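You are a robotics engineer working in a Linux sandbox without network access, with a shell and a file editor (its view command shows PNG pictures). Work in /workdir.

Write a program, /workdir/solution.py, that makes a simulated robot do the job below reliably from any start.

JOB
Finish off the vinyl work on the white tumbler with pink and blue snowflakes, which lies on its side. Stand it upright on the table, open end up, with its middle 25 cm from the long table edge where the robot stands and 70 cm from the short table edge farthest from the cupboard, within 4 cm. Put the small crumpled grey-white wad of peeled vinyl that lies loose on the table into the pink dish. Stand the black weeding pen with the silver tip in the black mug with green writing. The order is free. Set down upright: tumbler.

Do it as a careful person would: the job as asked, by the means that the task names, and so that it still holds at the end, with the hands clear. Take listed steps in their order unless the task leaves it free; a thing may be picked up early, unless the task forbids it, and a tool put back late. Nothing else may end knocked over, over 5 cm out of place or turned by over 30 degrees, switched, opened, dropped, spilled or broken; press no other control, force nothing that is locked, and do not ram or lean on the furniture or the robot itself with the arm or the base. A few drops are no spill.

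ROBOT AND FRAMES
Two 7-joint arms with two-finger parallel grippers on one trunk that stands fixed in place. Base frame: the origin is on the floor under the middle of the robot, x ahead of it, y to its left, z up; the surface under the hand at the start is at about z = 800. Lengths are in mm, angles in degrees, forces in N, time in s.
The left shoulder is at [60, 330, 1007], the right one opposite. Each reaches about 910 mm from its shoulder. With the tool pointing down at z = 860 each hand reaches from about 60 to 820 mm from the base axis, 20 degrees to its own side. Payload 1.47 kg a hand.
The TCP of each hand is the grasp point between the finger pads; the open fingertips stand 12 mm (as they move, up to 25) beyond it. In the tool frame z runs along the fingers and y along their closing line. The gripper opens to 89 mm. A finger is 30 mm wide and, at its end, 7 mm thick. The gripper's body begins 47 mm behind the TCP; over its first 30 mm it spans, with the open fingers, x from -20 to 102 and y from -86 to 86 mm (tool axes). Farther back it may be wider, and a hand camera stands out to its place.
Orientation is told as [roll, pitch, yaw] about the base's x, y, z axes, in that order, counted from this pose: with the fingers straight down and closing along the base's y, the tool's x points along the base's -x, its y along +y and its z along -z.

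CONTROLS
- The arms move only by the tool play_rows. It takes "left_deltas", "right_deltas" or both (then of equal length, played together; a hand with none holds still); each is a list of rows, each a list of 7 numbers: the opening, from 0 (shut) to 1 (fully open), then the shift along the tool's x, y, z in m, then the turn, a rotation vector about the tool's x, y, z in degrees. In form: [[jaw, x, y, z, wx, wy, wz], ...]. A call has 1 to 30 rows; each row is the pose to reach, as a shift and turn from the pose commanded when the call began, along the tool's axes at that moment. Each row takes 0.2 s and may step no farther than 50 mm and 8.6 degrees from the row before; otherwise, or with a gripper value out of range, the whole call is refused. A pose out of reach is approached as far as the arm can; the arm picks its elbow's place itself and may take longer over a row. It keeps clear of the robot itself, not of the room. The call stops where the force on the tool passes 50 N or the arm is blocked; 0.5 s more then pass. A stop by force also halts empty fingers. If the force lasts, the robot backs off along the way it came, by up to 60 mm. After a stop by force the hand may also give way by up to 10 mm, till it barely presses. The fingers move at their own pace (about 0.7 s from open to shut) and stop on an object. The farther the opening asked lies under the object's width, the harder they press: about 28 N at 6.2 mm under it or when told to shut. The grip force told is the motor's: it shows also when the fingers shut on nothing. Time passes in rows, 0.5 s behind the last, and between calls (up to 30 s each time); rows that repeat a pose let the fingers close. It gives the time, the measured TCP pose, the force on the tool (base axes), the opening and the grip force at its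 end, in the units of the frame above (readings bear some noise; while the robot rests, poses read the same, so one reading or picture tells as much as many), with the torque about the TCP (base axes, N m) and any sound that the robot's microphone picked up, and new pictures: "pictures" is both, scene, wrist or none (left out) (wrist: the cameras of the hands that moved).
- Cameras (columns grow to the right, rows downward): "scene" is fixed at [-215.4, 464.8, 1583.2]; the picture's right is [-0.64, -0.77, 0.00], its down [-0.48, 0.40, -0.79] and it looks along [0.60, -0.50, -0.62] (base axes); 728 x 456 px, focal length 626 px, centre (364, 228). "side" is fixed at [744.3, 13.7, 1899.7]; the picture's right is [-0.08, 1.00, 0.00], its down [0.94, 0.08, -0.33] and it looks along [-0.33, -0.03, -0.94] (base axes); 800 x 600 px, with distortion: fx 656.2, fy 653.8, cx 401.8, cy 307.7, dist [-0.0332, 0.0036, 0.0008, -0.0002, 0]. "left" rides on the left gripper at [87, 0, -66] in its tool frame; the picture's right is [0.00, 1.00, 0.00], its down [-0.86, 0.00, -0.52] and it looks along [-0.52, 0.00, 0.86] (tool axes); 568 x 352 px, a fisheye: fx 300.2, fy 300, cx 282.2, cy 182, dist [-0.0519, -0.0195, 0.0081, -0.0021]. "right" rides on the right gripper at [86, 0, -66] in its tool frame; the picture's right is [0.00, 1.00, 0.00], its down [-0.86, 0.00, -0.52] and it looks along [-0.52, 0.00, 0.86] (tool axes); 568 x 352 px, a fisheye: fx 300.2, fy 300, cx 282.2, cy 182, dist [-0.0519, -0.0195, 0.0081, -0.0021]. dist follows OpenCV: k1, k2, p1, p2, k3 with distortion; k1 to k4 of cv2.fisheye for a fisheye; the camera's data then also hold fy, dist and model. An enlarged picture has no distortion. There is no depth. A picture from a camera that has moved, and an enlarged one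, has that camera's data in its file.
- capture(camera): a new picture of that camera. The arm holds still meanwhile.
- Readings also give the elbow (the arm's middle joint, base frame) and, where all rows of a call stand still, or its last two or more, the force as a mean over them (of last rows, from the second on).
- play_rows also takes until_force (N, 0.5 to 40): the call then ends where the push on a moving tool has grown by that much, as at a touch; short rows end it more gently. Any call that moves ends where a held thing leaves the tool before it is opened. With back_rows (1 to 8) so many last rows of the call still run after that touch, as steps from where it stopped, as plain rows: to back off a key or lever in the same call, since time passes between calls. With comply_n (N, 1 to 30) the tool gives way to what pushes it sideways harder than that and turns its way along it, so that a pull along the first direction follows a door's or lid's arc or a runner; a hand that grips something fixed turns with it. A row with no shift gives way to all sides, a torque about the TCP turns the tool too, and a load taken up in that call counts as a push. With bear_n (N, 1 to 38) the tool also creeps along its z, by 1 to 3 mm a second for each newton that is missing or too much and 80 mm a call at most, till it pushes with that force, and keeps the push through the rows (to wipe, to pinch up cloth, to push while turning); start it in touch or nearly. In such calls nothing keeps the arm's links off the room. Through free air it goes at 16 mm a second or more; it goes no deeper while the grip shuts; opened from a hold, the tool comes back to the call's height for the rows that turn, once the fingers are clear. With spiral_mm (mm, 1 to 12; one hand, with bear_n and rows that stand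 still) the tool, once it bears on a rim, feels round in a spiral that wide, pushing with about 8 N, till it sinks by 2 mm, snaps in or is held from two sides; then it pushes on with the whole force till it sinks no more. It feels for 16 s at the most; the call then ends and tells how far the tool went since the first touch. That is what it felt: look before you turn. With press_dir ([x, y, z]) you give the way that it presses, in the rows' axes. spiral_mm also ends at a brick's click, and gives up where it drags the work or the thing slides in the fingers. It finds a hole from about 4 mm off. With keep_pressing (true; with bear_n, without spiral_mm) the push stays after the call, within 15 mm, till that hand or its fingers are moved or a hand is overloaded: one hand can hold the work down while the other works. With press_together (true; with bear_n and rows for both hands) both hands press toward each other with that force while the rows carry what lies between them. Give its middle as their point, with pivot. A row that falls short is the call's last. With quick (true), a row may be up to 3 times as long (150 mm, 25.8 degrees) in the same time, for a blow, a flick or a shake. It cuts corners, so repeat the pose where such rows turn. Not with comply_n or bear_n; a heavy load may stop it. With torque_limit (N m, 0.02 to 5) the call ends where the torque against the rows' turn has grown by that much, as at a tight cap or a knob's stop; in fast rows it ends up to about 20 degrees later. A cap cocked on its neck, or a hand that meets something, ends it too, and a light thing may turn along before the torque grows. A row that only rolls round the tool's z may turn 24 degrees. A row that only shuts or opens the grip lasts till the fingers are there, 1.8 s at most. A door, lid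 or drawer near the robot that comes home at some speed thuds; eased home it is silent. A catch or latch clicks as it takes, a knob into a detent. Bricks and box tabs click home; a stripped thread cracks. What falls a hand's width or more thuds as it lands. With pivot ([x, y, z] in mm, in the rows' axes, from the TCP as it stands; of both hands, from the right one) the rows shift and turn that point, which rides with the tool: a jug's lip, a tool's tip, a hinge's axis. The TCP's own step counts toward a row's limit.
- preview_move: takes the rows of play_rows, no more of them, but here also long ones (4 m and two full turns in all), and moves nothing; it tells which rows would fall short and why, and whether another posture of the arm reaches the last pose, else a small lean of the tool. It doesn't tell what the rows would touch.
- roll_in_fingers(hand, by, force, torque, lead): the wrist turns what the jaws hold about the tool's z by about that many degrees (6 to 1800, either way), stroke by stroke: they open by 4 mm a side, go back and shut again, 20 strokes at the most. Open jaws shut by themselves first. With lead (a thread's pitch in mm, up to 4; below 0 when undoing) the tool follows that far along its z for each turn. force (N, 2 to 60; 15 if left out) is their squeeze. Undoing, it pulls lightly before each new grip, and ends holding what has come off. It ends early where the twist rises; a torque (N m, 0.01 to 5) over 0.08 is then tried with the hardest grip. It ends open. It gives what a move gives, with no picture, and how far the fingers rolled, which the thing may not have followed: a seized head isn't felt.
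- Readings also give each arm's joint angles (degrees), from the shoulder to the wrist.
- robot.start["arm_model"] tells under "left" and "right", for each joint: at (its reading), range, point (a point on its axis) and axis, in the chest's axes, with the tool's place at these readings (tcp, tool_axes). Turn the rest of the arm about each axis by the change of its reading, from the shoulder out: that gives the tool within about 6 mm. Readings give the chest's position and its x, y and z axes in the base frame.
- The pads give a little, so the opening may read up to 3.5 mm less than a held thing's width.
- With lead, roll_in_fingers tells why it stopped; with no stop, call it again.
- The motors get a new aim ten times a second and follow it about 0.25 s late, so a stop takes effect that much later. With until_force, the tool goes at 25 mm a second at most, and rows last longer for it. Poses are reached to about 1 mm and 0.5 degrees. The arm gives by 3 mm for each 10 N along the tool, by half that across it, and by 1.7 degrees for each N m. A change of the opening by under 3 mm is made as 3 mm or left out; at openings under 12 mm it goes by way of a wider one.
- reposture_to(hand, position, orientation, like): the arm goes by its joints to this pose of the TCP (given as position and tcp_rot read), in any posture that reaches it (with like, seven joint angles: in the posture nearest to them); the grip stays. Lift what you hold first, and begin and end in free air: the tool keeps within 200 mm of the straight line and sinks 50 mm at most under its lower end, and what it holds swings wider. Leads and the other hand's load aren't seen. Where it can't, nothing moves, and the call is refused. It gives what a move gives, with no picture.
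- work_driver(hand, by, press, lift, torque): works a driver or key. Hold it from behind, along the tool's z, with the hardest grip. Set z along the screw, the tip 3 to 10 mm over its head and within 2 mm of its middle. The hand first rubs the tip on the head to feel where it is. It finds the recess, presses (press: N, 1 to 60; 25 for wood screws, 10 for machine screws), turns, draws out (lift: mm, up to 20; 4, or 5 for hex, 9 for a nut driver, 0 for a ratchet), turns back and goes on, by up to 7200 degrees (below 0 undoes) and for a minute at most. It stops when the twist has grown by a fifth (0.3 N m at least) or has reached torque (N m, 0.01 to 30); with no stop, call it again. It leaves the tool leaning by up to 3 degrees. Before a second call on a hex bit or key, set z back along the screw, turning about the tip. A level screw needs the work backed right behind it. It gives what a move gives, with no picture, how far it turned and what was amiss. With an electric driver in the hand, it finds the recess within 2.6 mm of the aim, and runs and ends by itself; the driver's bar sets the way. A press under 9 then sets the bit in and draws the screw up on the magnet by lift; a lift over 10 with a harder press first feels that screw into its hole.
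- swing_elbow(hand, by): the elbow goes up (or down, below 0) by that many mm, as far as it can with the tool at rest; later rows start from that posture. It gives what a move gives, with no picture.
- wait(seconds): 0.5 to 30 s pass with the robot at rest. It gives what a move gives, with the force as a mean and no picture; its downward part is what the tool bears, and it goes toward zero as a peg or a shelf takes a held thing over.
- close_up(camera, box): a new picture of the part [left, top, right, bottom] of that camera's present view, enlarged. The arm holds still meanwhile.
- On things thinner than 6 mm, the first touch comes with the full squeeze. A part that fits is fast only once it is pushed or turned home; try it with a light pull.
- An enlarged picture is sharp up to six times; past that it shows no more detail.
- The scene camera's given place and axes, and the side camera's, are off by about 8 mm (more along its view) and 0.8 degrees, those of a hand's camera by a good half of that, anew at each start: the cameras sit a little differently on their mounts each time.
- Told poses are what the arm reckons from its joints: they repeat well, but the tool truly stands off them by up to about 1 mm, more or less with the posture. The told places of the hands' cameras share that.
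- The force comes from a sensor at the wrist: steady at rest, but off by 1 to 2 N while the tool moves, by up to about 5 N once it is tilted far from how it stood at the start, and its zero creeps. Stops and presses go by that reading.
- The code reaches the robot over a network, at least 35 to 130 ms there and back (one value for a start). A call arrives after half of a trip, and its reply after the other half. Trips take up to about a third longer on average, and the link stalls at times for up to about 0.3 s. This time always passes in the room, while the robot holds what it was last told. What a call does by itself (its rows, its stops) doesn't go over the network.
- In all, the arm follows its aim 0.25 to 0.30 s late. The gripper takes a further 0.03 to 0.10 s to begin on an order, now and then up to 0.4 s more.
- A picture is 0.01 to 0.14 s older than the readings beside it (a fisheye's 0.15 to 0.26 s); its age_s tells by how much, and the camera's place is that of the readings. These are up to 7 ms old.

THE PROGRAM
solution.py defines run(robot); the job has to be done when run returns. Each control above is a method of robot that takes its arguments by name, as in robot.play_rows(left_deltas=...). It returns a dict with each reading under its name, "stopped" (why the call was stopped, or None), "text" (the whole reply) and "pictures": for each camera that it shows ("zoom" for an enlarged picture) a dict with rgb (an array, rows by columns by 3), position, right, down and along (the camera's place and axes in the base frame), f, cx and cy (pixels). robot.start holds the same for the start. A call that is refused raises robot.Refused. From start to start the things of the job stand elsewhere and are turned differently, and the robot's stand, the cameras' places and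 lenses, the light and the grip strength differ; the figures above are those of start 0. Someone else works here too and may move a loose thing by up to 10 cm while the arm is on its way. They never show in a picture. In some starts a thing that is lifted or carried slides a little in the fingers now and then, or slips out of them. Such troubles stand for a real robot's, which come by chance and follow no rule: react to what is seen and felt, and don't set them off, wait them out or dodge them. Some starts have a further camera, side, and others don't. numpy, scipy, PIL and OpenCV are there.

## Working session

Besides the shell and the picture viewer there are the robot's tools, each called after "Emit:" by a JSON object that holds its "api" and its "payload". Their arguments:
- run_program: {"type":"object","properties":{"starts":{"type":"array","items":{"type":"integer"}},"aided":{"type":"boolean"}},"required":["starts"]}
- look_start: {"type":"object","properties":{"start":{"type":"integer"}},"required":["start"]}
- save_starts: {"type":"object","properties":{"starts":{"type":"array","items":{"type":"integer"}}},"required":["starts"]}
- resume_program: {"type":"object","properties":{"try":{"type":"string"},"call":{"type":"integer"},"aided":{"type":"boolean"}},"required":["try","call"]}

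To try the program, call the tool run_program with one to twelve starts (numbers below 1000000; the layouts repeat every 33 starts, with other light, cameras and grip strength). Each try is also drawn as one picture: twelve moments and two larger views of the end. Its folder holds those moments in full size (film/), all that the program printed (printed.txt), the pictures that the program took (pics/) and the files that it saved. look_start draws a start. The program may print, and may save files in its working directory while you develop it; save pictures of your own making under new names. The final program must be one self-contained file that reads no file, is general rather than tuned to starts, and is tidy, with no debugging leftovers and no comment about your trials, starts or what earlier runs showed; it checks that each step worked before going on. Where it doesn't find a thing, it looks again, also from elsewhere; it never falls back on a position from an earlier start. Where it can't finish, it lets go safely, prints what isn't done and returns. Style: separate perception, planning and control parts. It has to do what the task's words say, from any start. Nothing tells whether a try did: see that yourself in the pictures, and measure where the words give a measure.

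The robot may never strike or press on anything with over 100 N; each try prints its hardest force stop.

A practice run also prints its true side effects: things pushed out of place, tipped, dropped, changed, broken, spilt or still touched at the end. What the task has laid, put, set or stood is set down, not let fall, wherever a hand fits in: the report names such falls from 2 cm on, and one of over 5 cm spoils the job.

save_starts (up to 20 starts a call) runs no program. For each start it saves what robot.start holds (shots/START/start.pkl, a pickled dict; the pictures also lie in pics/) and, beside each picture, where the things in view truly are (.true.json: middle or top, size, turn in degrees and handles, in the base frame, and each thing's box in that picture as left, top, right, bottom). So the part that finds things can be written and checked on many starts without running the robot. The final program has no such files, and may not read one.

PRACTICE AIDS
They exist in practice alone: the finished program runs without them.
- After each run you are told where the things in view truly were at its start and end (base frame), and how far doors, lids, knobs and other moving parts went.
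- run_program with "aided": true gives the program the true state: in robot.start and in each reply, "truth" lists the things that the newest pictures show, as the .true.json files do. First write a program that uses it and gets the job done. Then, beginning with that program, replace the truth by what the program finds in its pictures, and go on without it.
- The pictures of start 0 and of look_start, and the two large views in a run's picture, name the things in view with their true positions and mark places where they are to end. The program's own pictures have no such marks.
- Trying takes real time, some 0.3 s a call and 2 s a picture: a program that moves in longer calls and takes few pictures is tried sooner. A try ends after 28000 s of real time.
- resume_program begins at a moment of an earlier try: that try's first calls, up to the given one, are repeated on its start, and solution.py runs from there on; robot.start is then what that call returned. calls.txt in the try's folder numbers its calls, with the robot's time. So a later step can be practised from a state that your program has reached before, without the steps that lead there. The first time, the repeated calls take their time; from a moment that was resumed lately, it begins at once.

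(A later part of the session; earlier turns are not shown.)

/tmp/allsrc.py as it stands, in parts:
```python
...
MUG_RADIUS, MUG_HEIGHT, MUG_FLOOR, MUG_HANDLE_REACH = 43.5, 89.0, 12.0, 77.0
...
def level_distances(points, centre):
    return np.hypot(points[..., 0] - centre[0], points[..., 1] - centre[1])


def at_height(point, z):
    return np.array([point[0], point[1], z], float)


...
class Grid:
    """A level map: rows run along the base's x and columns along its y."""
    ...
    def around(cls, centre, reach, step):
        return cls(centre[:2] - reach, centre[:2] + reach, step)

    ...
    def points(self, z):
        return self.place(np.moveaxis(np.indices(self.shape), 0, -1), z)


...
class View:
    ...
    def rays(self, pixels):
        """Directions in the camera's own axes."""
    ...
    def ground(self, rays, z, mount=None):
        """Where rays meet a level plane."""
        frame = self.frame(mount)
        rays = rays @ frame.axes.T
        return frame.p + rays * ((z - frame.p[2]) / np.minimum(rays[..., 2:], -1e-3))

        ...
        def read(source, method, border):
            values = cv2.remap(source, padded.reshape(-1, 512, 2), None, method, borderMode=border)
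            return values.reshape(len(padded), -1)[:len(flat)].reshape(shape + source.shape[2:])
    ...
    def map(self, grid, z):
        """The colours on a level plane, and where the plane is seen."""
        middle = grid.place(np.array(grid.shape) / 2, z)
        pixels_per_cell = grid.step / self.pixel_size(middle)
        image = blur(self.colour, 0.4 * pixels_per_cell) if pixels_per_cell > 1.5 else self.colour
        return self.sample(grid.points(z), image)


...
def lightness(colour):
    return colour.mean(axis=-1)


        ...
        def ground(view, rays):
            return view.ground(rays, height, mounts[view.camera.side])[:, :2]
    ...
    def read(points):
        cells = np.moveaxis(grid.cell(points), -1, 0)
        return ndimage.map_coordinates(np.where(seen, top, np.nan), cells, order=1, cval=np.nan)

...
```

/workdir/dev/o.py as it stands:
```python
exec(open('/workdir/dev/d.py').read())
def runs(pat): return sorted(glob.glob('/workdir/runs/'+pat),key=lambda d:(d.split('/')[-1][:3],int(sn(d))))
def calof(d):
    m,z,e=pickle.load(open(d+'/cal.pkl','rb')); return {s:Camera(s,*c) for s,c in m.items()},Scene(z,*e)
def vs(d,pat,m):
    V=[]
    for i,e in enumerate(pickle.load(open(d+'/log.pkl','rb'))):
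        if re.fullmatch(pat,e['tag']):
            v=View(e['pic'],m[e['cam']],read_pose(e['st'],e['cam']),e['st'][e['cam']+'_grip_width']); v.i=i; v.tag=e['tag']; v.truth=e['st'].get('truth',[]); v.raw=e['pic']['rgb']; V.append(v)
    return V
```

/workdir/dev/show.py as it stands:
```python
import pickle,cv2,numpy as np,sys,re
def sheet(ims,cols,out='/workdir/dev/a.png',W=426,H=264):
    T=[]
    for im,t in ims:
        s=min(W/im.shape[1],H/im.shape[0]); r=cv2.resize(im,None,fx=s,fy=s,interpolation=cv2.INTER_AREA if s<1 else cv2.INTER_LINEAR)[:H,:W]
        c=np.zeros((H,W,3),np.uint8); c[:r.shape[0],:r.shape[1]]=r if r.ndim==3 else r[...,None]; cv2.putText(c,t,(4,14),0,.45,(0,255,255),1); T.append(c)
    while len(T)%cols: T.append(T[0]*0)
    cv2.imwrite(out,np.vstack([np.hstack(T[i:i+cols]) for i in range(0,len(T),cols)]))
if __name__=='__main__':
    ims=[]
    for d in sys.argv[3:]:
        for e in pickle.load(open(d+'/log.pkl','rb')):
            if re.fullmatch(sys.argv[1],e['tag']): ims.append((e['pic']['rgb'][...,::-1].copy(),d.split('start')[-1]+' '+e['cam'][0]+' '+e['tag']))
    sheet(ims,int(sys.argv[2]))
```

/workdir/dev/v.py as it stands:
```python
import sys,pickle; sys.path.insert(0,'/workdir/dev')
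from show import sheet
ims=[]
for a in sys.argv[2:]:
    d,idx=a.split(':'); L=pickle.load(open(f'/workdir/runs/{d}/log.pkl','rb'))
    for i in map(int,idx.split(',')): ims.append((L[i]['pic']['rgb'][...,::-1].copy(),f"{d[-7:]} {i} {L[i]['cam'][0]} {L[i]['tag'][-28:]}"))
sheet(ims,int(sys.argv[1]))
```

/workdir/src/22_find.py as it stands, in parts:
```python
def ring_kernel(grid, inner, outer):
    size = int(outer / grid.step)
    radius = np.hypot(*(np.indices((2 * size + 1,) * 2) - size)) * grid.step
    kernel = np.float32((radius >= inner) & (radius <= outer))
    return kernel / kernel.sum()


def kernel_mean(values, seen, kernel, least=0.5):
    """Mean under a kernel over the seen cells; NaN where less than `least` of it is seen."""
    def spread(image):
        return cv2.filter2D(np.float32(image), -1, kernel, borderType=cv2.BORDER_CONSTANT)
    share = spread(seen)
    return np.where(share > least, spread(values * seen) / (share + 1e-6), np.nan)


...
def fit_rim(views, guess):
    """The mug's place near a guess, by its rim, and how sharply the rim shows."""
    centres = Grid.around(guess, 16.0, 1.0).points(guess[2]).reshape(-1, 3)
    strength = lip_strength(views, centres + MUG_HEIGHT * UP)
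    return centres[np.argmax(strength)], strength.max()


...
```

Emit:
{"api": "run_program", "payload": {"starts": [41,39,40,51,52,53,54,55], "aided": true}}

```text
start 41: the program ran to its end; ended at 548 s after 415 calls; force stops 0; side effects: none; picture: runs/032_start41/film.png
truly, at the start (base frame, mm): snowflake tumbler middle [688.0, 113.0, 837.0], turned -112.0 degrees; craft table top [680.0, 100.0, 800.0], turned -90.0 degrees; vinyl wad middle [246.0, 270.0, 806.0], turned 12.0 degrees; scrap dish middle [454.0, 28.0, 815.0], turned 69.0 degrees; weeding pen middle [298.0, -41.0, 807.0], turned -90.0 degrees; steel mug middle [368.0, -222.0, 844.0], turned 132.0 degrees; vinyl wad middle [459.0, 42.0, 811.0], turned 69.0 degrees; vinyl overhang middle [592.0, 151.0, 836.0], its own corners [[587.0, 152.0, 800.0], [588.0, 152.0, 800.0], [596.0, 149.0, 800.0], [596.0, 149.0, 800.0]], 39% lying open
truly, at the end (base frame, mm): snowflake tumbler middle [481.0, 247.0, 902.0], turned 16.0 degrees; craft table top [680.0, 100.0, 800.0], turned -90.0 degrees; vinyl wad middle [448.0, 14.0, 810.0], turned 44.0 degrees; scrap dish middle [454.0, 28.0, 815.0], turned 69.0 degrees; weeding pen middle [385.0, -251.0, 875.0], turned -13.0 degrees; steel mug middle [370.0, -224.0, 844.0], turned 134.0 degrees; epoxy cup middle [535.0, 600.0, 831.0], turned -90.0 degrees; weeding pen button middle [396.0, -254.0, 942.0], slid to -0.0 (shut 0.0, open 5.0); resin ball middle [552.0, 429.0, 823.0], turned -90.0 degrees; epoxy brush middle [515.0, 790.0, 804.0], turned -87.0 degrees; vinyl squeegee middle [540.0, -451.0, 805.0], turned -82.0 degrees; paint brush middle [595.0, -530.0, 804.0], turned -2.0 degrees; microfibre cloth middle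 [593.0, -658.0, 803.0], its own corners [[516.0, -583.0, 803.0], [520.0, -730.0, 805.0], [667.0, -730.0, 804.0], [663.0, -583.0, 803.0]], 100% lying open; long vinyl strip middle [497.0, 279.0, 876.0], its own corners [[512.0, 268.0, 925.0], [481.0, 284.0, 813.0], [476.0, 284.0, 815.0], [508.0, 273.0, 926.0]], 19% lying open; eye bolt middle [600.0, 434.0, 808.0], turned 100.0 degrees
truly, parts that move: heat gun switch turns from -12 (shut) to 12 (open) degrees: -12 at the start, -12 to -12 on the way, -12 at the end; weeding pen button slides from 0 (shut) to 5 (open) mm: -0 at the start, -0 to -0 on the way, -0 at the end; kitchen scale tare button slides from 0 (shut) to 2 (open) mm: -0 at the start, -0 to -0 on the way, -0 at the end; UV lamp key slides from 0 (shut) to 2 (open) mm: -0 at the start, -0 to -0 on the way, -0 at the end
Setback: the wad is no longer where it was
Setback: the fingers did not close on the pen
Setback: the pen was not found
Done: put the wad of vinyl into the pink dish
Done: stand the weeding pen in the black mug
Done: stand the tumbler upright at its place

start 39: the program ran to its end; ended at 489 s after 337 calls; force stops 0; side effects: none; picture: runs/032_start39/film.png
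truly, at the start (base frame, mm): snowflake tumbler middle [638.0, 113.0, 837.0], turned -111.0 degrees; craft table top [630.0, 100.0, 800.0], turned -90.0 degrees; vinyl wad middle [287.0, 208.0, 806.0], turned 67.0 degrees; scrap dish middle [446.0, 4.0, 815.0], turned -14.0 degrees; weeding pen middle [248.0, -41.0, 807.0], turned -90.0 degrees; steel mug middle [242.0, -362.0, 844.0], turned -164.0 degrees; weeding pen button middle [315.0, -40.0, 806.0], slid to -0.0 (shut 0.0, open 5.0); vinyl wad middle [460.0, 1.0, 811.0], turned -14.0 degrees; vinyl overhang middle [542.0, 151.0, 836.0], its own corners [[537.0, 152.0, 800.0], [537.0, 152.0, 800.0], [546.0, 149.0, 800.0], [546.0, 149.0, 800.0]], 39% lying open; tumbler cradle middle [545.0, -320.0, 821.0], turned -90.0 degrees
truly, at the end (base frame, mm): snowflake tumbler middle [428.0, 251.0, 903.0], turned 1.0 degrees; craft table top [630.0, 100.0, 800.0], turned -90.0 degrees; vinyl wad middle [429.0, 4.0, 810.0], turned 54.0 degrees; scrap dish middle [446.0, 4.0, 815.0], turned -14.0 degrees; weeding pen middle [231.0, -406.0, 875.0], turned -107.0 degrees; steel mug middle [242.0, -363.0, 844.0], turned -164.0 degrees; weeding pen button middle [227.0, -416.0, 942.0], slid to -0.0 (shut 0.0, open 5.0); epoxy cup middle [485.0, 600.0, 831.0], turned -90.0 degrees; resin ball middle [502.0, 429.0, 823.0], turned -90.0 degrees; paint brush middle [545.0, -530.0, 804.0], turned -2.0 degrees; microfibre cloth middle [543.0, -657.0, 803.0], its own corners [[466.0, -583.0, 803.0], [470.0, -730.0, 805.0], [617.0, -730.0, 804.0], [613.0, -583.0, 803.0]], 100% lying open; vinyl squeegee middle [490.0, -451.0, 805.0], turned -82.0 degrees; epoxy brush middle [465.0, 790.0, 804.0], turned -87.0 degrees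; heat gun switch middle [639.0, 685.0, 857.0], turned to -12.0 degrees (shut -12.0, open 12.0); eye bolt middle [550.0, 434.0, 808.0], turned 100.0 degrees; heat gun middle [613.0, 685.0, 827.0], turned -90.0 degrees
truly, parts that move: weeding pen button slides from 0 (shut) to 5 (open) mm: -0 at the start, -0 to -0 on the way, -0 at the end; UV lamp key slides from 0 (shut) to 2 (open) mm: -0 at the start, -0 to -0 on the way, -0 at the end; heat gun switch turns from -12 (shut) to 12 (open) degrees: -12 at the start, -12 to -12 on the way, -12 at the end; kitchen scale tare button slides from 0 (shut) to 2 (open) mm: -0 at the start, -0 to -0 on the way, -0 at the end
Setback: the fingers did not close on the pen
Done: put the wad of vinyl into the pink dish
Done: stand the weeding pen in the black mug
Done: stand the tumbler upright at its place

start 40: the program ran to its end; ended at 338 s after 246 calls; force stops 0; side effects: none; picture: runs/032_start40/film.png
truly, at the start (base frame, mm): snowflake tumbler middle [688.0, 63.0, 837.0], turned -112.0 degrees; vinyl wad middle [457.0, -63.0, 806.0], turned 64.0 degrees; scrap dish middle [605.0, -184.0, 815.0], turned -6.0 degrees; weeding pen middle [298.0, -91.0, 807.0], turned -90.0 degrees; steel mug middle [287.0, -402.0, 844.0], turned -134.0 degrees; vinyl overhang middle [592.0, 101.0, 836.0], its own corners [[587.0, 102.0, 800.0], [588.0, 102.0, 800.0], [596.0, 99.0, 800.0], [596.0, 99.0, 800.0]], 39% lying open; vinyl wad middle [620.0, -185.0, 811.0], turned -6.0 degrees; resin ball middle [552.0, 379.0, 823.0], turned -90.0 degrees; tumbler cradle middle [595.0, -370.0, 821.0], turned -90.0 degrees
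truly, at the end (base frame, mm): snowflake tumbler middle [479.0, 200.0, 903.0], turned -26.0 degrees; craft table top [680.0, 50.0, 800.0], turned -90.0 degrees; vinyl wad middle [626.0, -202.0, 810.0], turned -84.0 degrees; scrap dish middle [605.0, -184.0, 815.0], turned -6.0 degrees; weeding pen middle [290.0, -445.0, 875.0], turned -168.0 degrees; steel mug middle [286.0, -406.0, 844.0], turned -133.0 degrees; weeding pen button middle [287.0, -460.0, 941.0], slid to -0.0 (shut 0.0, open 5.0); epoxy cup middle [535.0, 550.0, 831.0], turned -90.0 degrees; epoxy brush middle [515.0, 740.0, 804.0], turned -87.0 degrees; vinyl squeegee middle [540.0, -501.0, 805.0], turned -82.0 degrees; paint brush middle [595.0, -580.0, 804.0], turned -2.0 degrees; microfibre cloth middle [593.0, -708.0, 803.0], its own corners [[516.0, -633.0, 803.0], [520.0, -780.0, 805.0], [667.0, -780.0, 804.0], [663.0, -633.0, 803.0]], 100% lying open; resin ball middle [552.0, 379.0, 823.0], turned -90.0 degrees
truly, parts that move: heat gun switch turns from -12 (shut) to 12 (open) degrees: -12 at the start, -12 to -12 on the way, -12 at the end; weeding pen button slides from 0 (shut) to 5 (open) mm: -0 at the start, -0 to -0 on the way, -0 at the end; kitchen scale tare button slides from 0 (shut) to 2 (open) mm: -0 at the start, -0 to -0 on the way, -0 at the end; UV lamp key slides from 0 (shut) to 2 (open) mm: -0 at the start, -0 to -0 on the way, -0 at the end; UV lamp tray slides from 0 (shut) to 85 (open) mm: 0 at the start, 0 to 0 on the way, 0 at the end
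Setback: the fingers did not close on the wad
Setback: the wad slipped out of the fingers
Done: put the wad of vinyl into the pink dish
Done: stand the weeding pen in the black mug
Done: stand the tumbler upright at its place

start 51: the program ran to its end; ended at 328 s after 241 calls; force stops 0; side effects: none; picture: runs/032_start51/film.png
truly, at the start (base frame, mm): snowflake tumbler middle [638.0, 113.0, 837.0], turned -112.0 degrees; craft table top [630.0, 100.0, 800.0], turned -90.0 degrees; vinyl wad middle [492.0, -61.0, 806.0], turned -145.0 degrees; scrap dish middle [424.0, -178.0, 815.0], turned -60.0 degrees; weeding pen middle [248.0, -41.0, 807.0], turned -90.0 degrees; steel mug middle [241.0, -259.0, 844.0], turned -114.0 degrees; vinyl wad middle [432.0, -191.0, 811.0], turned -60.0 degrees; vinyl overhang middle [542.0, 151.0, 836.0], its own corners [[537.0, 152.0, 800.0], [538.0, 152.0, 800.0], [546.0, 149.0, 800.0], [546.0, 149.0, 800.0]], 39% lying open; weeding pen button middle [315.0, -40.0, 806.0], slid to -0.0 (shut 0.0, open 5.0)
truly, at the end (base frame, mm): snowflake tumbler middle [430.0, 251.0, 902.0], turned 2.0 degrees; craft table top [630.0, 100.0, 800.0], turned -90.0 degrees; vinyl wad middle [421.0, -165.0, 810.0], turned 17.0 degrees; scrap dish middle [424.0, -178.0, 815.0], turned -60.0 degrees; weeding pen middle [259.0, -300.0, 875.0], turned -140.0 degrees; steel mug middle [243.0, -265.0, 844.0], turned -115.0 degrees; epoxy cup middle [485.0, 600.0, 831.0], turned -90.0 degrees; weeding pen button middle [264.0, -314.0, 941.0], slid to -0.0 (shut 0.0, open 5.0); resin ball middle [502.0, 429.0, 823.0], turned -90.0 degrees; paint brush middle [545.0, -530.0, 804.0], turned -2.0 degrees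; microfibre cloth middle [543.0, -658.0, 803.0], its own corners [[466.0, -583.0, 803.0], [470.0, -730.0, 805.0], [617.0, -730.0, 804.0], [613.0, -583.0, 803.0]], 100% lying open; vinyl squeegee middle [490.0, -451.0, 805.0], turned -82.0 degrees; epoxy brush middle [465.0, 790.0, 804.0], turned -87.0 degrees; heat gun switch middle [639.0, 685.0, 857.0], turned to -12.0 degrees (shut -12.0, open 12.0); eye bolt middle [550.0, 434.0, 808.0], turned 100.0 degrees; heat gun middle [613.0, 685.0, 827.0], turned -90.0 degrees
truly, parts that move: weeding pen button slides from 0 (shut) to 5 (open) mm: -0 at the start, -0 to -0 on the way, -0 at the end; UV lamp key slides from 0 (shut) to 2 (open) mm: -0 at the start, -0 to -0 on the way, -0 at the end; heat gun switch turns from -12 (shut) to 12 (open) degrees: -12 at the start, -12 to -12 on the way, -12 at the end; kitchen scale tare button slides from 0 (shut) to 2 (open) mm: -0 at the start, -0 to -0 on the way, -0 at the end; UV lamp tray slides from 0 (shut) to 85 (open) mm: 0 at the start, 0 to 0 on the way, 0 at the end
Setback: the wad slipped out of the fingers
Done: put the wad of vinyl into the pink dish
Done: stand the weeding pen in the black mug
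Done: stand the tumbler upright at its place

start 52: the program ran to its end; ended at 379 s after 256 calls; force stops 0; side effects: none; picture: runs/032_start52/film.png
truly, at the start (base frame, mm): snowflake tumbler middle [638.0, 63.0, 837.0], turned -112.0 degrees; craft table top [630.0, 50.0, 800.0], turned -90.0 degrees; vinyl wad middle [349.0, 10.0, 806.0], turned 124.0 degrees; scrap dish middle [520.0, -216.0, 815.0], turned 129.0 degrees; weeding pen middle [248.0, -91.0, 807.0], turned -90.0 degrees; steel mug middle [236.0, -374.0, 844.0], turned -126.0 degrees; epoxy cup middle [485.0, 550.0, 831.0], turned -90.0 degrees; resin ball middle [502.0, 379.0, 823.0], turned -90.0 degrees; heat gun switch middle [639.0, 635.0, 857.0], turned to -12.0 degrees (shut -12.0, open 12.0); epoxy brush middle [465.0, 740.0, 804.0], turned -87.0 degrees; heat gun middle [613.0, 635.0, 827.0], turned -90.0 degrees; eye bolt middle [550.0, 384.0, 808.0], turned 100.0 degrees; weeding pen button middle [315.0, -90.0, 806.0], slid to -0.0 (shut 0.0, open 5.0); vinyl wad middle [510.0, -205.0, 811.0], turned 129.0 degrees; tool tray middle [609.0, 404.0, 804.0], turned -77.0 degrees; resin ball middle [620.0, 373.0, 826.0], turned -90.0 degrees
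truly, at the end (base frame, mm): snowflake tumbler middle [430.0, 200.0, 903.0], turned -11.0 degrees; craft table top [630.0, 50.0, 800.0], turned -90.0 degrees; vinyl wad middle [524.0, -229.0, 810.0], turned -145.0 degrees; scrap dish middle [520.0, -216.0, 815.0], turned 129.0 degrees; weeding pen middle [219.0, -377.0, 876.0], turned 61.0 degrees; steel mug middle [234.0, -374.0, 844.0], turned -127.0 degrees; weeding pen button middle [206.0, -374.0, 941.0], slid to -0.0 (shut 0.0, open 5.0); epoxy cup middle [485.0, 550.0, 831.0], turned -90.0 degrees; vinyl squeegee middle [490.0, -501.0, 805.0], turned -82.0 degrees; epoxy brush middle [465.0, 740.0, 804.0], turned -87.0 degrees; paint brush middle [545.0, -580.0, 804.0], turned -2.0 degrees; microfibre cloth middle [543.0, -708.0, 803.0], its own corners [[466.0, -633.0, 803.0], [470.0, -780.0, 805.0], [617.0, -780.0, 804.0], [613.0, -633.0, 803.0]], 100% lying open; heat gun switch middle [639.0, 635.0, 857.0], turned to -12.0 degrees (shut -12.0, open 12.0); resin ball middle [502.0, 379.0, 823.0], turned -90.0 degrees; heat gun middle [613.0, 635.0, 827.0], turned -90.0 degrees; eye bolt middle [550.0, 384.0, 808.0], turned 100.0 degrees
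truly, parts that move: heat gun switch turns from -12 (shut) to 12 (open) degrees: -12 at the start, -12 to -12 on the way, -12 at the end; weeding pen button slides from 0 (shut) to 5 (open) mm: -0 at the start, -0 to -0 on the way, -0 at the end; UV lamp tray slides from 0 (shut) to 85 (open) mm: 0 at the start, 0 to 0 on the way, 0 at the end
Setback: the fingers did not close on the wad
Done: put the wad of vinyl into the pink dish
Done: stand the weeding pen in the black mug
Done: stand the tumbler upright at its place

start 53: the program ran to its end; ended at 310 s after 211 calls; force stops 0; side effects: none; picture: runs/032_start53/film.png
truly, at the start (base frame, mm): snowflake tumbler middle [638.0, 113.0, 837.0], turned -112.0 degrees; craft table top [630.0, 100.0, 800.0], turned -90.0 degrees; vinyl wad middle [371.0, 15.0, 806.0], turned -48.0 degrees; scrap dish middle [550.0, -74.0, 815.0], turned 49.0 degrees; weeding pen middle [248.0, -41.0, 807.0], turned -90.0 degrees; steel mug middle [293.0, -222.0, 844.0], turned -41.0 degrees; vinyl overhang middle [542.0, 151.0, 836.0], its own corners [[537.0, 152.0, 800.0], [538.0, 152.0, 800.0], [546.0, 149.0, 800.0], [546.0, 149.0, 800.0]], 39% lying open; vinyl wad middle [560.0, -63.0, 811.0], turned 49.0 degrees; resin ball middle [502.0, 429.0, 823.0], turned -90.0 degrees
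truly, at the end (base frame, mm): snowflake tumbler middle [430.0, 252.0, 903.0], turned 0.0 degrees; craft table top [630.0, 100.0, 800.0], turned -90.0 degrees; vinyl wad middle [541.0, -90.0, 810.0], turned -17.0 degrees; scrap dish middle [550.0, -74.0, 815.0], turned 49.0 degrees; weeding pen middle [312.0, -240.0, 876.0], turned -136.0 degrees; steel mug middle [294.0, -224.0, 844.0], turned -42.0 degrees; epoxy cup middle [485.0, 600.0, 831.0], turned -90.0 degrees; resin ball middle [502.0, 429.0, 823.0], turned -90.0 degrees; paint brush middle [545.0, -530.0, 804.0], turned -2.0 degrees; microfibre cloth middle [543.0, -658.0, 803.0], its own corners [[466.0, -583.0, 803.0], [470.0, -730.0, 805.0], [617.0, -730.0, 804.0], [613.0, -583.0, 803.0]], 100% lying open; vinyl squeegee middle [490.0, -451.0, 805.0], turned -82.0 degrees; weeding pen button middle [316.0, -252.0, 941.0], slid to -0.0 (shut 0.0, open 5.0); epoxy brush middle [465.0, 790.0, 804.0], turned -87.0 degrees; heat gun switch middle [639.0, 685.0, 857.0], turned to -12.0 degrees (shut -12.0, open 12.0); eye bolt middle [550.0, 434.0, 808.0], turned 100.0 degrees; heat gun middle [613.0, 685.0, 827.0], turned -90.0 degrees
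truly, parts that move: UV lamp key slides from 0 (shut) to 2 (open) mm: -0 at the start, -0 to -0 on the way, -0 at the end; heat gun switch turns from -12 (shut) to 12 (open) degrees: -12 at the start, -12 to -12 on the way, -12 at the end; weeding pen button slides from 0 (shut) to 5 (open) mm: -0 at the start, -0 to -0 on the way, -0 at the end; kitchen scale tare button slides from 0 (shut) to 2 (open) mm: -0 at the start, -0 to -0 on the way, -0 at the end
Done: put the wad of vinyl into the pink dish
Done: stand the weeding pen in the black mug
Done: stand the tumbler upright at its place

start 54: the program ran to its end; ended at 368 s after 271 calls; force stops 0; side effects: none; picture: runs/032_start54/film.png
truly, at the start (base frame, mm): snowflake tumbler middle [638.0, 113.0, 837.0], turned -112.0 degrees; craft table top [630.0, 100.0, 800.0], turned -90.0 degrees; vinyl wad middle [377.0, 70.0, 806.0], turned 173.0 degrees; scrap dish middle [545.0, -89.0, 815.0], turned -8.0 degrees; weeding pen middle [248.0, -41.0, 807.0], turned -90.0 degrees; steel mug middle [222.0, -196.0, 844.0], turned -18.0 degrees; vinyl overhang middle [542.0, 151.0, 836.0], its own corners [[537.0, 152.0, 800.0], [538.0, 152.0, 800.0], [546.0, 149.0, 800.0], [546.0, 149.0, 800.0]], 39% lying open; vinyl wad middle [560.0, -91.0, 811.0], turned -8.0 degrees; tumbler cradle middle [545.0, -320.0, 821.0], turned -90.0 degrees; resin ball middle [502.0, 429.0, 823.0], turned -90.0 degrees
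truly, at the end (base frame, mm): snowflake tumbler middle [428.0, 250.0, 903.0], turned 5.0 degrees; craft table top [630.0, 100.0, 800.0], turned -90.0 degrees; vinyl wad middle [530.0, -95.0, 810.0], turned 174.0 degrees; scrap dish middle [544.0, -90.0, 815.0], turned -7.0 degrees; weeding pen middle [242.0, -209.0, 876.0], turned -113.0 degrees; steel mug middle [225.0, -198.0, 844.0], turned -20.0 degrees; epoxy cup middle [485.0, 600.0, 831.0], turned -90.0 degrees; resin ball middle [502.0, 429.0, 823.0], turned -90.0 degrees; paint brush middle [545.0, -530.0, 804.0], turned -2.0 degrees; microfibre cloth middle [543.0, -658.0, 803.0], its own corners [[466.0, -583.0, 803.0], [470.0, -730.0, 805.0], [617.0, -730.0, 804.0], [613.0, -583.0, 803.0]], 100% lying open; vinyl squeegee middle [490.0, -451.0, 805.0], turned -82.0 degrees; epoxy brush middle [465.0, 790.0, 804.0], turned -87.0 degrees; heat gun switch middle [639.0, 685.0, 857.0], turned to -12.0 degrees (shut -12.0, open 12.0); eye bolt middle [550.0, 434.0, 808.0], turned 100.0 degrees; heat gun middle [613.0, 685.0, 827.0], turned -90.0 degrees; long vinyl strip middle [450.0, 278.0, 876.0], its own corners [[463.0, 266.0, 925.0], [435.0, 285.0, 814.0], [430.0, 286.0, 816.0], [462.0, 271.0, 926.0]], 32% lying open
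truly, parts that move: UV lamp key slides from 0 (shut) to 2 (open) mm: -0 at the start, -0 to -0 on the way, -0 at the end; heat gun switch turns from -12 (shut) to 12 (open) degrees: -12 at the start, -12 to -12 on the way, -12 at the end; weeding pen button slides from 0 (shut) to 5 (open) mm: -0 at the start, -0 to -0 on the way, -0 at the end; kitchen scale tare button slides from 0 (shut) to 2 (open) mm: -0 at the start, -0 to -0 on the way, -0 at the end; UV lamp tray slides from 0 (shut) to 85 (open) mm: 0 at the start, 0 to 0 on the way, 0 at the end
Done: put the wad of vinyl into the pink dish
Done: stand the weeding pen in the black mug
Done: stand the tumbler upright at its place

start 55: the program ran to its end; ended at 390 s after 250 calls; force stops 0; side effects: none; picture: runs/032_start55/film.png
truly, at the start (base frame, mm): snowflake tumbler middle [638.0, 63.0, 837.0], turned -112.0 degrees; craft table top [630.0, 50.0, 800.0], turned -90.0 degrees; vinyl wad middle [370.0, -71.0, 806.0], turned -116.0 degrees; scrap dish middle [565.0, -109.0, 815.0], turned -121.0 degrees; weeding pen middle [248.0, -91.0, 807.0], turned -90.0 degrees; steel mug middle [323.0, -293.0, 844.0], turned -4.0 degrees; vinyl overhang middle [542.0, 101.0, 836.0], its own corners [[537.0, 102.0, 800.0], [538.0, 102.0, 800.0], [546.0, 99.0, 800.0], [546.0, 99.0, 800.0]], 39% lying open; weeding pen button middle [315.0, -90.0, 806.0], slid to -0.0 (shut 0.0, open 5.0); vinyl wad middle [558.0, -122.0, 811.0], turned -121.0 degrees; tumbler cradle middle [545.0, -370.0, 821.0], turned -90.0 degrees
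truly, at the end (base frame, mm): snowflake tumbler middle [431.0, 201.0, 902.0], turned -15.0 degrees; craft table top [630.0, 50.0, 800.0], turned -90.0 degrees; vinyl wad middle [571.0, -101.0, 810.0], turned -28.0 degrees; scrap dish middle [565.0, -109.0, 815.0], turned -121.0 degrees; weeding pen middle [297.0, -293.0, 876.0], turned 151.0 degrees; steel mug middle [321.0, -294.0, 844.0], turned -2.0 degrees; epoxy cup middle [485.0, 550.0, 831.0], turned -90.0 degrees; weeding pen button middle [286.0, -300.0, 941.0], slid to -0.0 (shut 0.0, open 5.0); vinyl squeegee middle [490.0, -501.0, 805.0], turned -82.0 degrees; epoxy brush middle [465.0, 740.0, 804.0], turned -87.0 degrees; paint brush middle [545.0, -580.0, 804.0], turned -2.0 degrees; microfibre cloth middle [543.0, -708.0, 803.0], its own corners [[466.0, -633.0, 803.0], [470.0, -780.0, 805.0], [617.0, -780.0, 804.0], [613.0, -633.0, 803.0]], 100% lying open; heat gun switch middle [639.0, 635.0, 857.0], turned to -12.0 degrees (shut -12.0, open 12.0); resin ball middle [502.0, 379.0, 823.0], turned -90.0 degrees; heat gun middle [613.0, 635.0, 827.0], turned -90.0 degrees; size label middle [695.0, -412.0, 950.0], turned 0.0 degrees
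truly, parts that move: weeding pen button slides from 0 (shut) to 5 (open) mm: -0 at the start, -0 to -0 on the way, -0 at the end; heat gun switch turns from -12 (shut) to 12 (open) degrees: -12 at the start, -12 to -12 on the way, -12 at the end; UV lamp key slides from 0 (shut) to 2 (open) mm: -0 at the start, -0 to -0 on the way, -0 at the end
Setback: the wad began to roll between the fingers
Done: put the wad of vinyl into the pink dish
Done: stand the weeding pen in the black mug
Done: stand the tumbler upright at its place
```

```bash
cd /workdir; grep -v '^     IN' runs/032_start41/trace.txt | grep -v '^  #' | grep -v '/sweep\|/zoom\|^NO ROUTE\|^dish_cont\|^find_dish\|dish/examine' | sed -E 's/ bler\[[^]]*\][-0-9\/]*//; s/ dish\[[^]]*\][-0-9\/]*//; s/ mug\[[^]]*\][-0-9\/]*//; s/ wad\[4[^]]*\][-0-9\/]*//g; s/prepare\///' | cut -c1-120 | sed -n '8,100p'; grep -h parallax runs/032_*/trace.txt | awk '{printf $3" "}'
```

```text
===== wad
VIEW 16 left wad/examine wad[246,270,806]12/0 pen[298,-41,807]-90/90
find_wad -> [247.9 266.3 805.8] (0.119 0.004) 
VIEW 18 left wad/examine/lies_on_table wad[246,270,806]12/0 pen[298,-41,807]-90/90
find_wad -> [249.9 271.8 805.8] (0.126 0.006) 
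parallax_rise -> -4.4  
lies_on_table -> True  7.7s
pick wad -> (right Grasp P[247.9 266.3 826.5] x30 z0 t0 o38)  11.8s
VIEW 20 right take wad[286,214,806]5/0 pen[298,-41,807]-90/90
find_wad -> None (0.003 0.001) 
SETBACK Setback('the wad is no longer where it was')
===== wad
VIEW 23 left wad/examine wad[286,214,806]5/0 pen[298,-41,807]-90/90
find_wad -> [283.9 221.4 805.8] (0.136 0.002) 
VIEW 25 left wad/examine wad[286,214,806]5/0 pen[298,-41,807]-90/90
find_wad -> [285.  214.1 805.8] (0.122 0.002) 
VIEW 27 left wad/examine/lies_on_table wad[286,214,806]5/0 pen[298,-41,807]-90/90
find_wad -> [284.  215.6 805.8] (0.096 0.005) 
parallax_rise -> -0.109  
lies_on_table -> True  3.4s
pick wad -> (right Grasp P[285.  214.1 826.5] x30 z0 t0 o38)  3.5s
VIEW 29 right take wad[286,214,806]5/0 pen[298,-41,807]-90/90
find_wad -> [287.5 215.1 805.8] (0.106) 
confirm wad -> [2.5 1.  0. ]  
lower_to_touch right P[287.5 215.1 826.5] x30 z0 t0 -> -1.7  4.1s
carry_to_place -> Put P[448.4  16.7 832. ] x60 z0 t0 o27.0  6.3s
VIEW 30 right put_wad pen[298,-41,807]-90/90
lower_to_touch right P[448.4  16.7 832. ] x60 z0 t0 -> None  5.1s
is_in_place wad -> True  3.8s
===== pen
VIEW 33 right pen/mug/examine pen[298,-41,807]-90/90
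find_mug -> Mug[ 356.5 -234.5  799.8] hNone ((0.63 0.6)) 
VIEW 35 right pen/examine pen[298,-41,807]-90/90
find_pen -> Rod[301.  -39.  805.8] b-1 z0.00 (0.864 0.791 1.05 1.4) 1.5s
pick pen -> (right Grasp P[342.  -39.7 827.6] x-1 z179 t6 o36)  3.6s
VIEW 37 right take pen[298,-41,807]-90/90
find_pen -> Rod[303.  -40.  805.8] b-1 z0.00 (0.906 0.878 1.07 1.36) 
confirm pen -> [-0. -1.  0.]  
lower_to_touch right P[342.  -40.7 827.6] x-1 z179 t6 -> -1.31  4.7s
SETBACK Setback('the fingers did not close on the pen')
===== pen
VIEW 38 right pen/mug/examine pen[298,-51,805]89/90
find_mug -> Mug[ 356.  -235.   799.8] hNone ((0.61 0.6)) 
VIEW 40 right pen/examine pen[298,-51,805]89/90
find_pen -> Rod[301.  -49.  805.8] b-2 z0.00 (0.857 0.795 1.05 1.4) 1.2s
pick pen -> (left Grasp P[342.  -50.4 827.6] x-2 z178 t6 o36)  4.1s
VIEW 42 left take pen[298,-51,805]89/90
find_pen -> Rod[302.  -50.  805.8] b-2 z0.00 (0.927 0.884 1.12 1.3) 1.3s
confirm pen -> [-0. -1.  0.]  1.3s
lower_to_touch left P[342.  -51.4 827.6] x-2 z178 t6 -> -1.81  4.5s
VIEW 43 left put_pen pen[298,-50,835]89/90
pen_end_error -> -2.5  
carry_to_place -> Put P[ 368.9 -242.5  923.4] x-30 z-30 t74 o32.0  6.1s
lower_to_touch left P[ 368.9 -242.5  923.4] x-30 z-30 t74 -> -0.705  9.6s
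VIEW 44 right check/pen/is_in_place pen[385,-251,875]-13/170
mug_is_unmoved -> True  
pen_is_in_mug -> False (0.365 0.713) 
is_in_place pen -> False  11.4s
===== pen
VIEW 46 right pen/mug/examine pen[385,-251,875]-13/170
find_mug -> Mug[ 358.5 -237.5  799.8] hNone ((0.62 0.56) (0.34 0.1)) 
VIEW 48 right pen/examine pen[385,-251,875]-13/170
find_pen -> None (0 0 0 0) 
find_pen -> None (0 0 0 0) 1.4s
VIEW 50 right pen/examine pen[385,-251,875]-13/170
find_pen -> None (0.77 0.546 0.853 -0.0208) 1.1s
find_pen -> None (0.779 0.566 0.88 -0.0601) 1.7s
VIEW 52 right pen/examine pen[385,-251,875]-13/170
find_pen -> None (0 0 0 0) 1.1s
find_pen -> None (0 0 0 0) 1.7s
find_pen -> None (0.771 0.735 0.579 0.0812) 4.8s
find_pen -> None (0.74 0.738 0.6 -0.0782) 4.4s
SETBACK Setback('the pen was not found')
VIEW 80 right check/pen/is_in_place pen[385,-251,875]-13/170
mug_is_unmoved -> True  
pen_is_in_mug -> True (0.207 0.697) 
is_in_place pen -> True  7.2s
===== tumbler
VIEW 82 right tumbler/examine pen[385,-251,875]-13/170
find_lying_tumbler -> Rod[683.3 114.1 836.8] b158 z0.00 (0.835 0.855 [678.8 116.4 859. ] 160 ..) 1.3s
VIEW 84 right tumbler/tell_ends_apart pen[385,-251,875]-13/170
foot_is_open -> False (0.579 0.634) 
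pick tumbler -> (left Grasp P[694.  109.9 841.8] x-21 z0 t0 o88.8)  
VIEW 86 left take pen[385,-251,875]-13/170
tumbler_is_unmoved -> True  
confirm tumbler -> [0. 0. 0.]  
VIEW 87 left take pen[385,-251,875]-13/170
tumbler_is_unmoved -> True  
VIEW 88 left take pen[385,-251,875]-13/170
carry_to_place -> Put P[482.7 242.2 909.6] x105 z105 t90 o88.8  21.9s
VIEW 89 left put_tumbler pen[385,-251,875]-13/170
slide_by_print -> [ 0.8 -1.5  0. ] (0.907 [ 0.8 -1.5  0. ]) 
tumbler_in_hand -> Rod[-8.7  0.   5.4] b0 z-0.02  
-1.04 -8.33 -8.08 -4.4 -0.109 -5.93 -5.75 4.86 3.03 -2.33 1.25 3.45 -4.18 
```

```bash
cd /workdir; for s in 41 39; do grep -m1 -B11 "did not close on the pen" runs/032_start$s/trace.txt | cut -c1-190 | grep -v '^VIEW'; grep -A3 -m1 "did not close on the pen" runs/032_start$s/trace.txt >/dev/null; grep 'VIEW.*\(take\|pen/mug/examine\) ' runs/032_start$s/trace.txt | sed -E 's/ bler.*(pen\[[^ ]*).*/ \1/' | sed -n '2,7p'; done; cat src/25_checks.py | sed -n '/def pen_is_in_mug/,/^def /p'; grep -h '^pen_is_in_mug' runs/0[123]*/trace.txt | awk '{printf $3 substr($4,1,5)","substr($5,1,4)" "}'; python3 dev/v.py 2 032_start41:45,81
```

```text
confirm pen -> [-0. -1.  0.]  
  # 166 231.8 play r 1 [349.5, -40.0, 892.6] F [0.1, 0.2, 0.3] w 35.7 0.1 
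  # 167 234.8 play r 8 [341.8, -41.0, 832.2] F [0.1, 0.4, 0.3] w 35.7 0.1 
  # 168 237.9 play r 23 [342.0, -41.1, 826.3] F [0.0, 0.3, 0.6] w 35.7 0.0 stopped in row 13 (right hand): the force on the tool changed by as much as was asked; the
lower_to_touch right P[342.  -40.7 827.6] x-1 z179 t6 -> -1.31  4.7s
  # 169 238.7 play r 1 [341.7, -41.4, 827.8] F [-0.2, 0.2, -0.3] w 35.7 0.2 
  # 170 239.7 play r 1 [341.7, -41.1, 828.1] F [0.0, 0.3, 0.1] w 18.7 0.1 
  # 171 241.1 play r 1 [341.7, -41.1, 828.0] F [0.1, 0.3, 0.2] w 15.6 0.0 
  # 172 242.7 play r 1 [341.7, -41.1, 828.0] F [0.1, 0.4, 0.2] w 13.3 1.9 stopped in row 1 (right hand): the held thing left the tool; the commanded pose is now the
  # 173 244.1 play r 3 [341.7, -41.1, 828.0] F [0.0, 0.3, 0.2] w 35.7 0.0 
  # 174 245.7 play r 5 [348.6, -41.2, 892.8] F [-0.2, 0.3, 0.2] w 35.7 0.1 
SETBACK Setback('the fingers did not close on the pen')
VIEW 29 right take pen[298,-41,807]-90/90
VIEW 37 right take pen[298,-41,807]-90/90
VIEW 42 left take pen[298,-51,805]89/90
VIEW 86 left take pen[385,-251,875]-13/170
VIEW 87 left take pen[385,-251,875]-13/170
VIEW 88 left take pen[385,-251,875]-13/170
lower_to_touch right P[292.  -40.7 826.8] x-1 z179 t6 -> -1.12  4.5s
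  # 221 318.1 play r 1 [291.9, -41.0, 826.8] F [-0.2, 0.5, 0.2] w 36.5 0.1 
  # 222 319.2 play r 1 [292.6, -41.3, 826.8] F [-0.3, 0.3, 0.1] w 18.3 0.1 
  # 223 320.1 play r 1 [292.6, -41.2, 826.8] F [-0.3, 0.2, 0.1] w 15.7 0.1 
  # 224 321.5 play r 1 [292.6, -41.2, 826.8] F [-0.3, 0.2, 0.1] w 11.6 0.1 
  # 225 322.9 play r 1 [292.6, -41.2, 826.8] F [-0.3, 0.1, 0.2] w 8.1 0.1 
  # 226 324.4 play r 1 [292.6, -41.2, 826.8] F [-0.3, 0.2, 0.1] w 4.9 0.1 
  # 227 325.6 play r 3 [292.6, -41.2, 826.8] F [-0.3, 0.2, 0.1] w 8.1 0.0 
  # 228 327.1 play r 3 [292.6, -41.2, 826.8] F [-0.3, 0.2, 0.1] w 0.0 17.5 
  # 229 328.8 play r 3 [292.6, -41.2, 826.8] F [-0.2, 0.2, 0.1] w 36.0 0.1 
  # 230 330.5 play r 5 [298.8, -40.6, 891.7] F [-0.1, 0.0, -0.4] w 36.0 0.0 
SETBACK Setback('the fingers did not close on the pen')
VIEW 50 right take pen[248,-41,807]-90/90
VIEW 57 right take pen[249,-106,805]98/90
VIEW 65 left take pen[231,-406,875]-107/171
VIEW 66 left take pen[231,-406,875]-107/171
VIEW 67 left take pen[231,-406,875]-107/171
def pen_is_in_mug(view, mug):
    """Whether a view from above shows the black pen against the mug's light inside."""
    grid = Grid.around(mug.centre, MUG_RADIUS, 0.5)
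    z = mug.centre[2] + MUG_HEIGHT
    colour, seen = view.map(grid, z)
    seen &= np.linalg.norm((grid.points(z) - mug.centre)[..., :2], axis=-1) < MUG_RADIUS - 6.0
    light = np.log(lightness(colour))
    patches = kernel_mean(light, seen, ring_kernel(grid, 0.0, 4.0), 0.9)
    pen_is_in_mug.info = (np.exp(np.nanmin(patches)), np.exp(np.nanmedian(patches)))
    return bool(np.nanmin(patches) < np.nanmedian(patches) - 1.0)
True(0.08,0.67 True(0.08,0.66 True(0.07,0.66 True(0.13,0.58 True(0.08,0.64 True(0.08,0.63 True(0.16,0.77 False(0.43,0.78 False(0.44,0.79 False(0.42,0.77 False(0.43,0.78 False(0.43,0.77 False(0.43,0.78 False(0.44,0.78 False(0.43,0.78 False(0.42,0.78 True(0.13,0.76 True(0.14,0.77 True(0.11,0.58 False(0.42,0.78 True(0.11,0.62 True(0.11,0.63 True(0.10,0.71 True(0.12,0.59 True(0.13,0.66 True(0.22,0.74 True(0.14,0.63 True(0.13,0.59 True(0.08,0.63 True(0.13,0.59 True(0.11,0.55 True(0.09,0.67 False(0.37,0.72 True(0.10,0.62 True(0.20,0.93 True(0.12,0.67 False(0.50,0.95 True(0.21,0.85 True(0.11,0.63 True(0.10,0.77 True(0.11,0.72 True(0.11,0.72 True(0.06,0.58 True(0.06,0.51 True(0.13,0.70 True(0.10,0.64 True(0.17,0.80 True(0.15,0.65 True(0.15,0.66 True(0.25,0.73 True(0.23,0.76 True(0.24,0.77 True(0.09,0.74 False(0.45,0.91 False(0.45,0.91 False(0.44,0.92 True(0.13,0.76 True(0.22,0.73 True(0.22,0.92 True(0.08,0.65 False(0.26,0.58 True(0.09,0.58 True(0.09,0.58 True(0.24,0.72 True(0.15,0.62 True(0.15,0.61 True(0.07,0.53 True(0.07,0.53 False(0.36,0.7) True(0.09,0.61 True(0.14,0.81 True(0.09,0.68 False(0.51,0.93 True(0.22,0.85 True(0.09,0.74 True(0.22,0.91 False(0.36,0.71 True(0.20,0.69 True(0.08,0.62 True(0.11,0.61 True(0.19,0.77 True(0.09,0.61 True(0.13,0.69 
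```

View /workdir/dev/a.png

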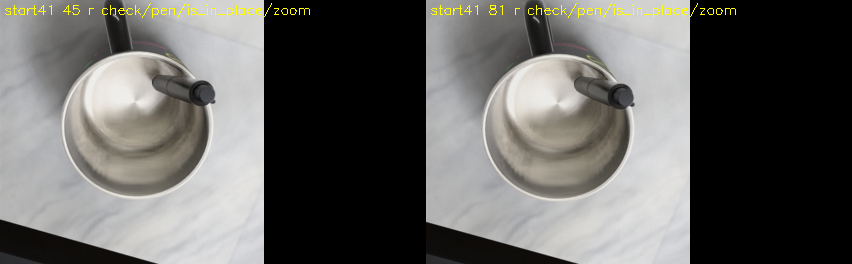

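```bash
cd /workdir; cat > dev/pm.py <<'EOF'
exec(open('/workdir/dev/o.py').read())
from multiprocessing import Pool
cv2.setNumThreads(1)
def one(d):
    try: m,sc=calof(d); V=vs(d,r'.*pen/is_in_place/zoom',m)
    except Exception: return []
    out=[]
    for v in V:
        T={t['name']:t for t in v.truth if 'centre' in t}
        if 'steel mug' not in T: continue
        inside='weeding pen' in T and T['weeding pen']['centre'][2]>840
        c=v.ground(v.rays(np.array([v.width/2,v.height/2])),sc.table_z+MUG_HEIGHT); c=at_height(c,sc.table_z); c2,sh=fit_rim([v],c)
        if sh<.33: continue
        f=[]
        for cc in (c,c2):
          grid=Grid.around(cc,MUG_RADIUS,.5); z=cc[2]+MUG_HEIGHT; colour,seen=v.map(grid,z); light=np.log(lightness(colour))
          for inset,k in ((6,4),(6,2.5),(4,2.5),(4,1.5)):
            s=seen&(level_distances(grid.points(z),cc)<MUG_RADIUS-inset); p=kernel_mean(light,s,ring_kernel(grid,0,k),.9)
            f.append(np.nanmedian(p)-np.nanmin(p))
        out.append((inside,f,d[-11:]+f':{v.i}'))
    return out
with Pool(4) as p: R=sum(p.map(one,runs('0[123]*')),[])
I=np.array([r[1] for r in R if r[0]]); E=np.array([r[1] for r in R if not r[0]]); print(len(I),len(E))
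print('in  ',np.sort(I,axis=0)[:6]); print('empty',np.sort(E,axis=0)[-3:]); print([r[2] for r in R if not r[0]])
EOF
python3 dev/pm.py
```

```text
71 18
in   [[0.68 0.85 1.18 1.4  1.03 1.18 1.28 1.58]
 [1.04 1.21 1.2  1.62 1.13 1.26 1.37 1.63]
 [1.06 1.29 1.27 1.64 1.15 1.37 1.39 1.67]
 [1.13 1.36 1.38 1.65 1.18 1.38 1.41 1.69]
 [1.16 1.4  1.4  1.69 1.18 1.42 1.44 1.7 ]
 [1.17 1.41 1.4  1.7  1.2  1.42 1.48 1.7 ]]
empty [[0.74 0.79 0.77 0.82 0.69 0.74 0.83 0.9 ]
 [0.78 0.82 0.78 0.84 0.72 0.77 0.84 0.92]
 [0.79 0.87 0.87 0.94 0.77 0.84 0.9  0.95]]
['/011_start4:74', '/011_start4:82', '/011_start4:88', '/011_start4:106', '/011_start4:112', '/011_start4:118', '/011_start4:124', '/011_start4:130', '/011_start4:136', '/012_start5:29', '015_start15:38', '016_start17:35', '021_start40:28', '021_start40:36', '021_start40:46', '021_start44:56', '021_start48:38', '021_start50:28']
```

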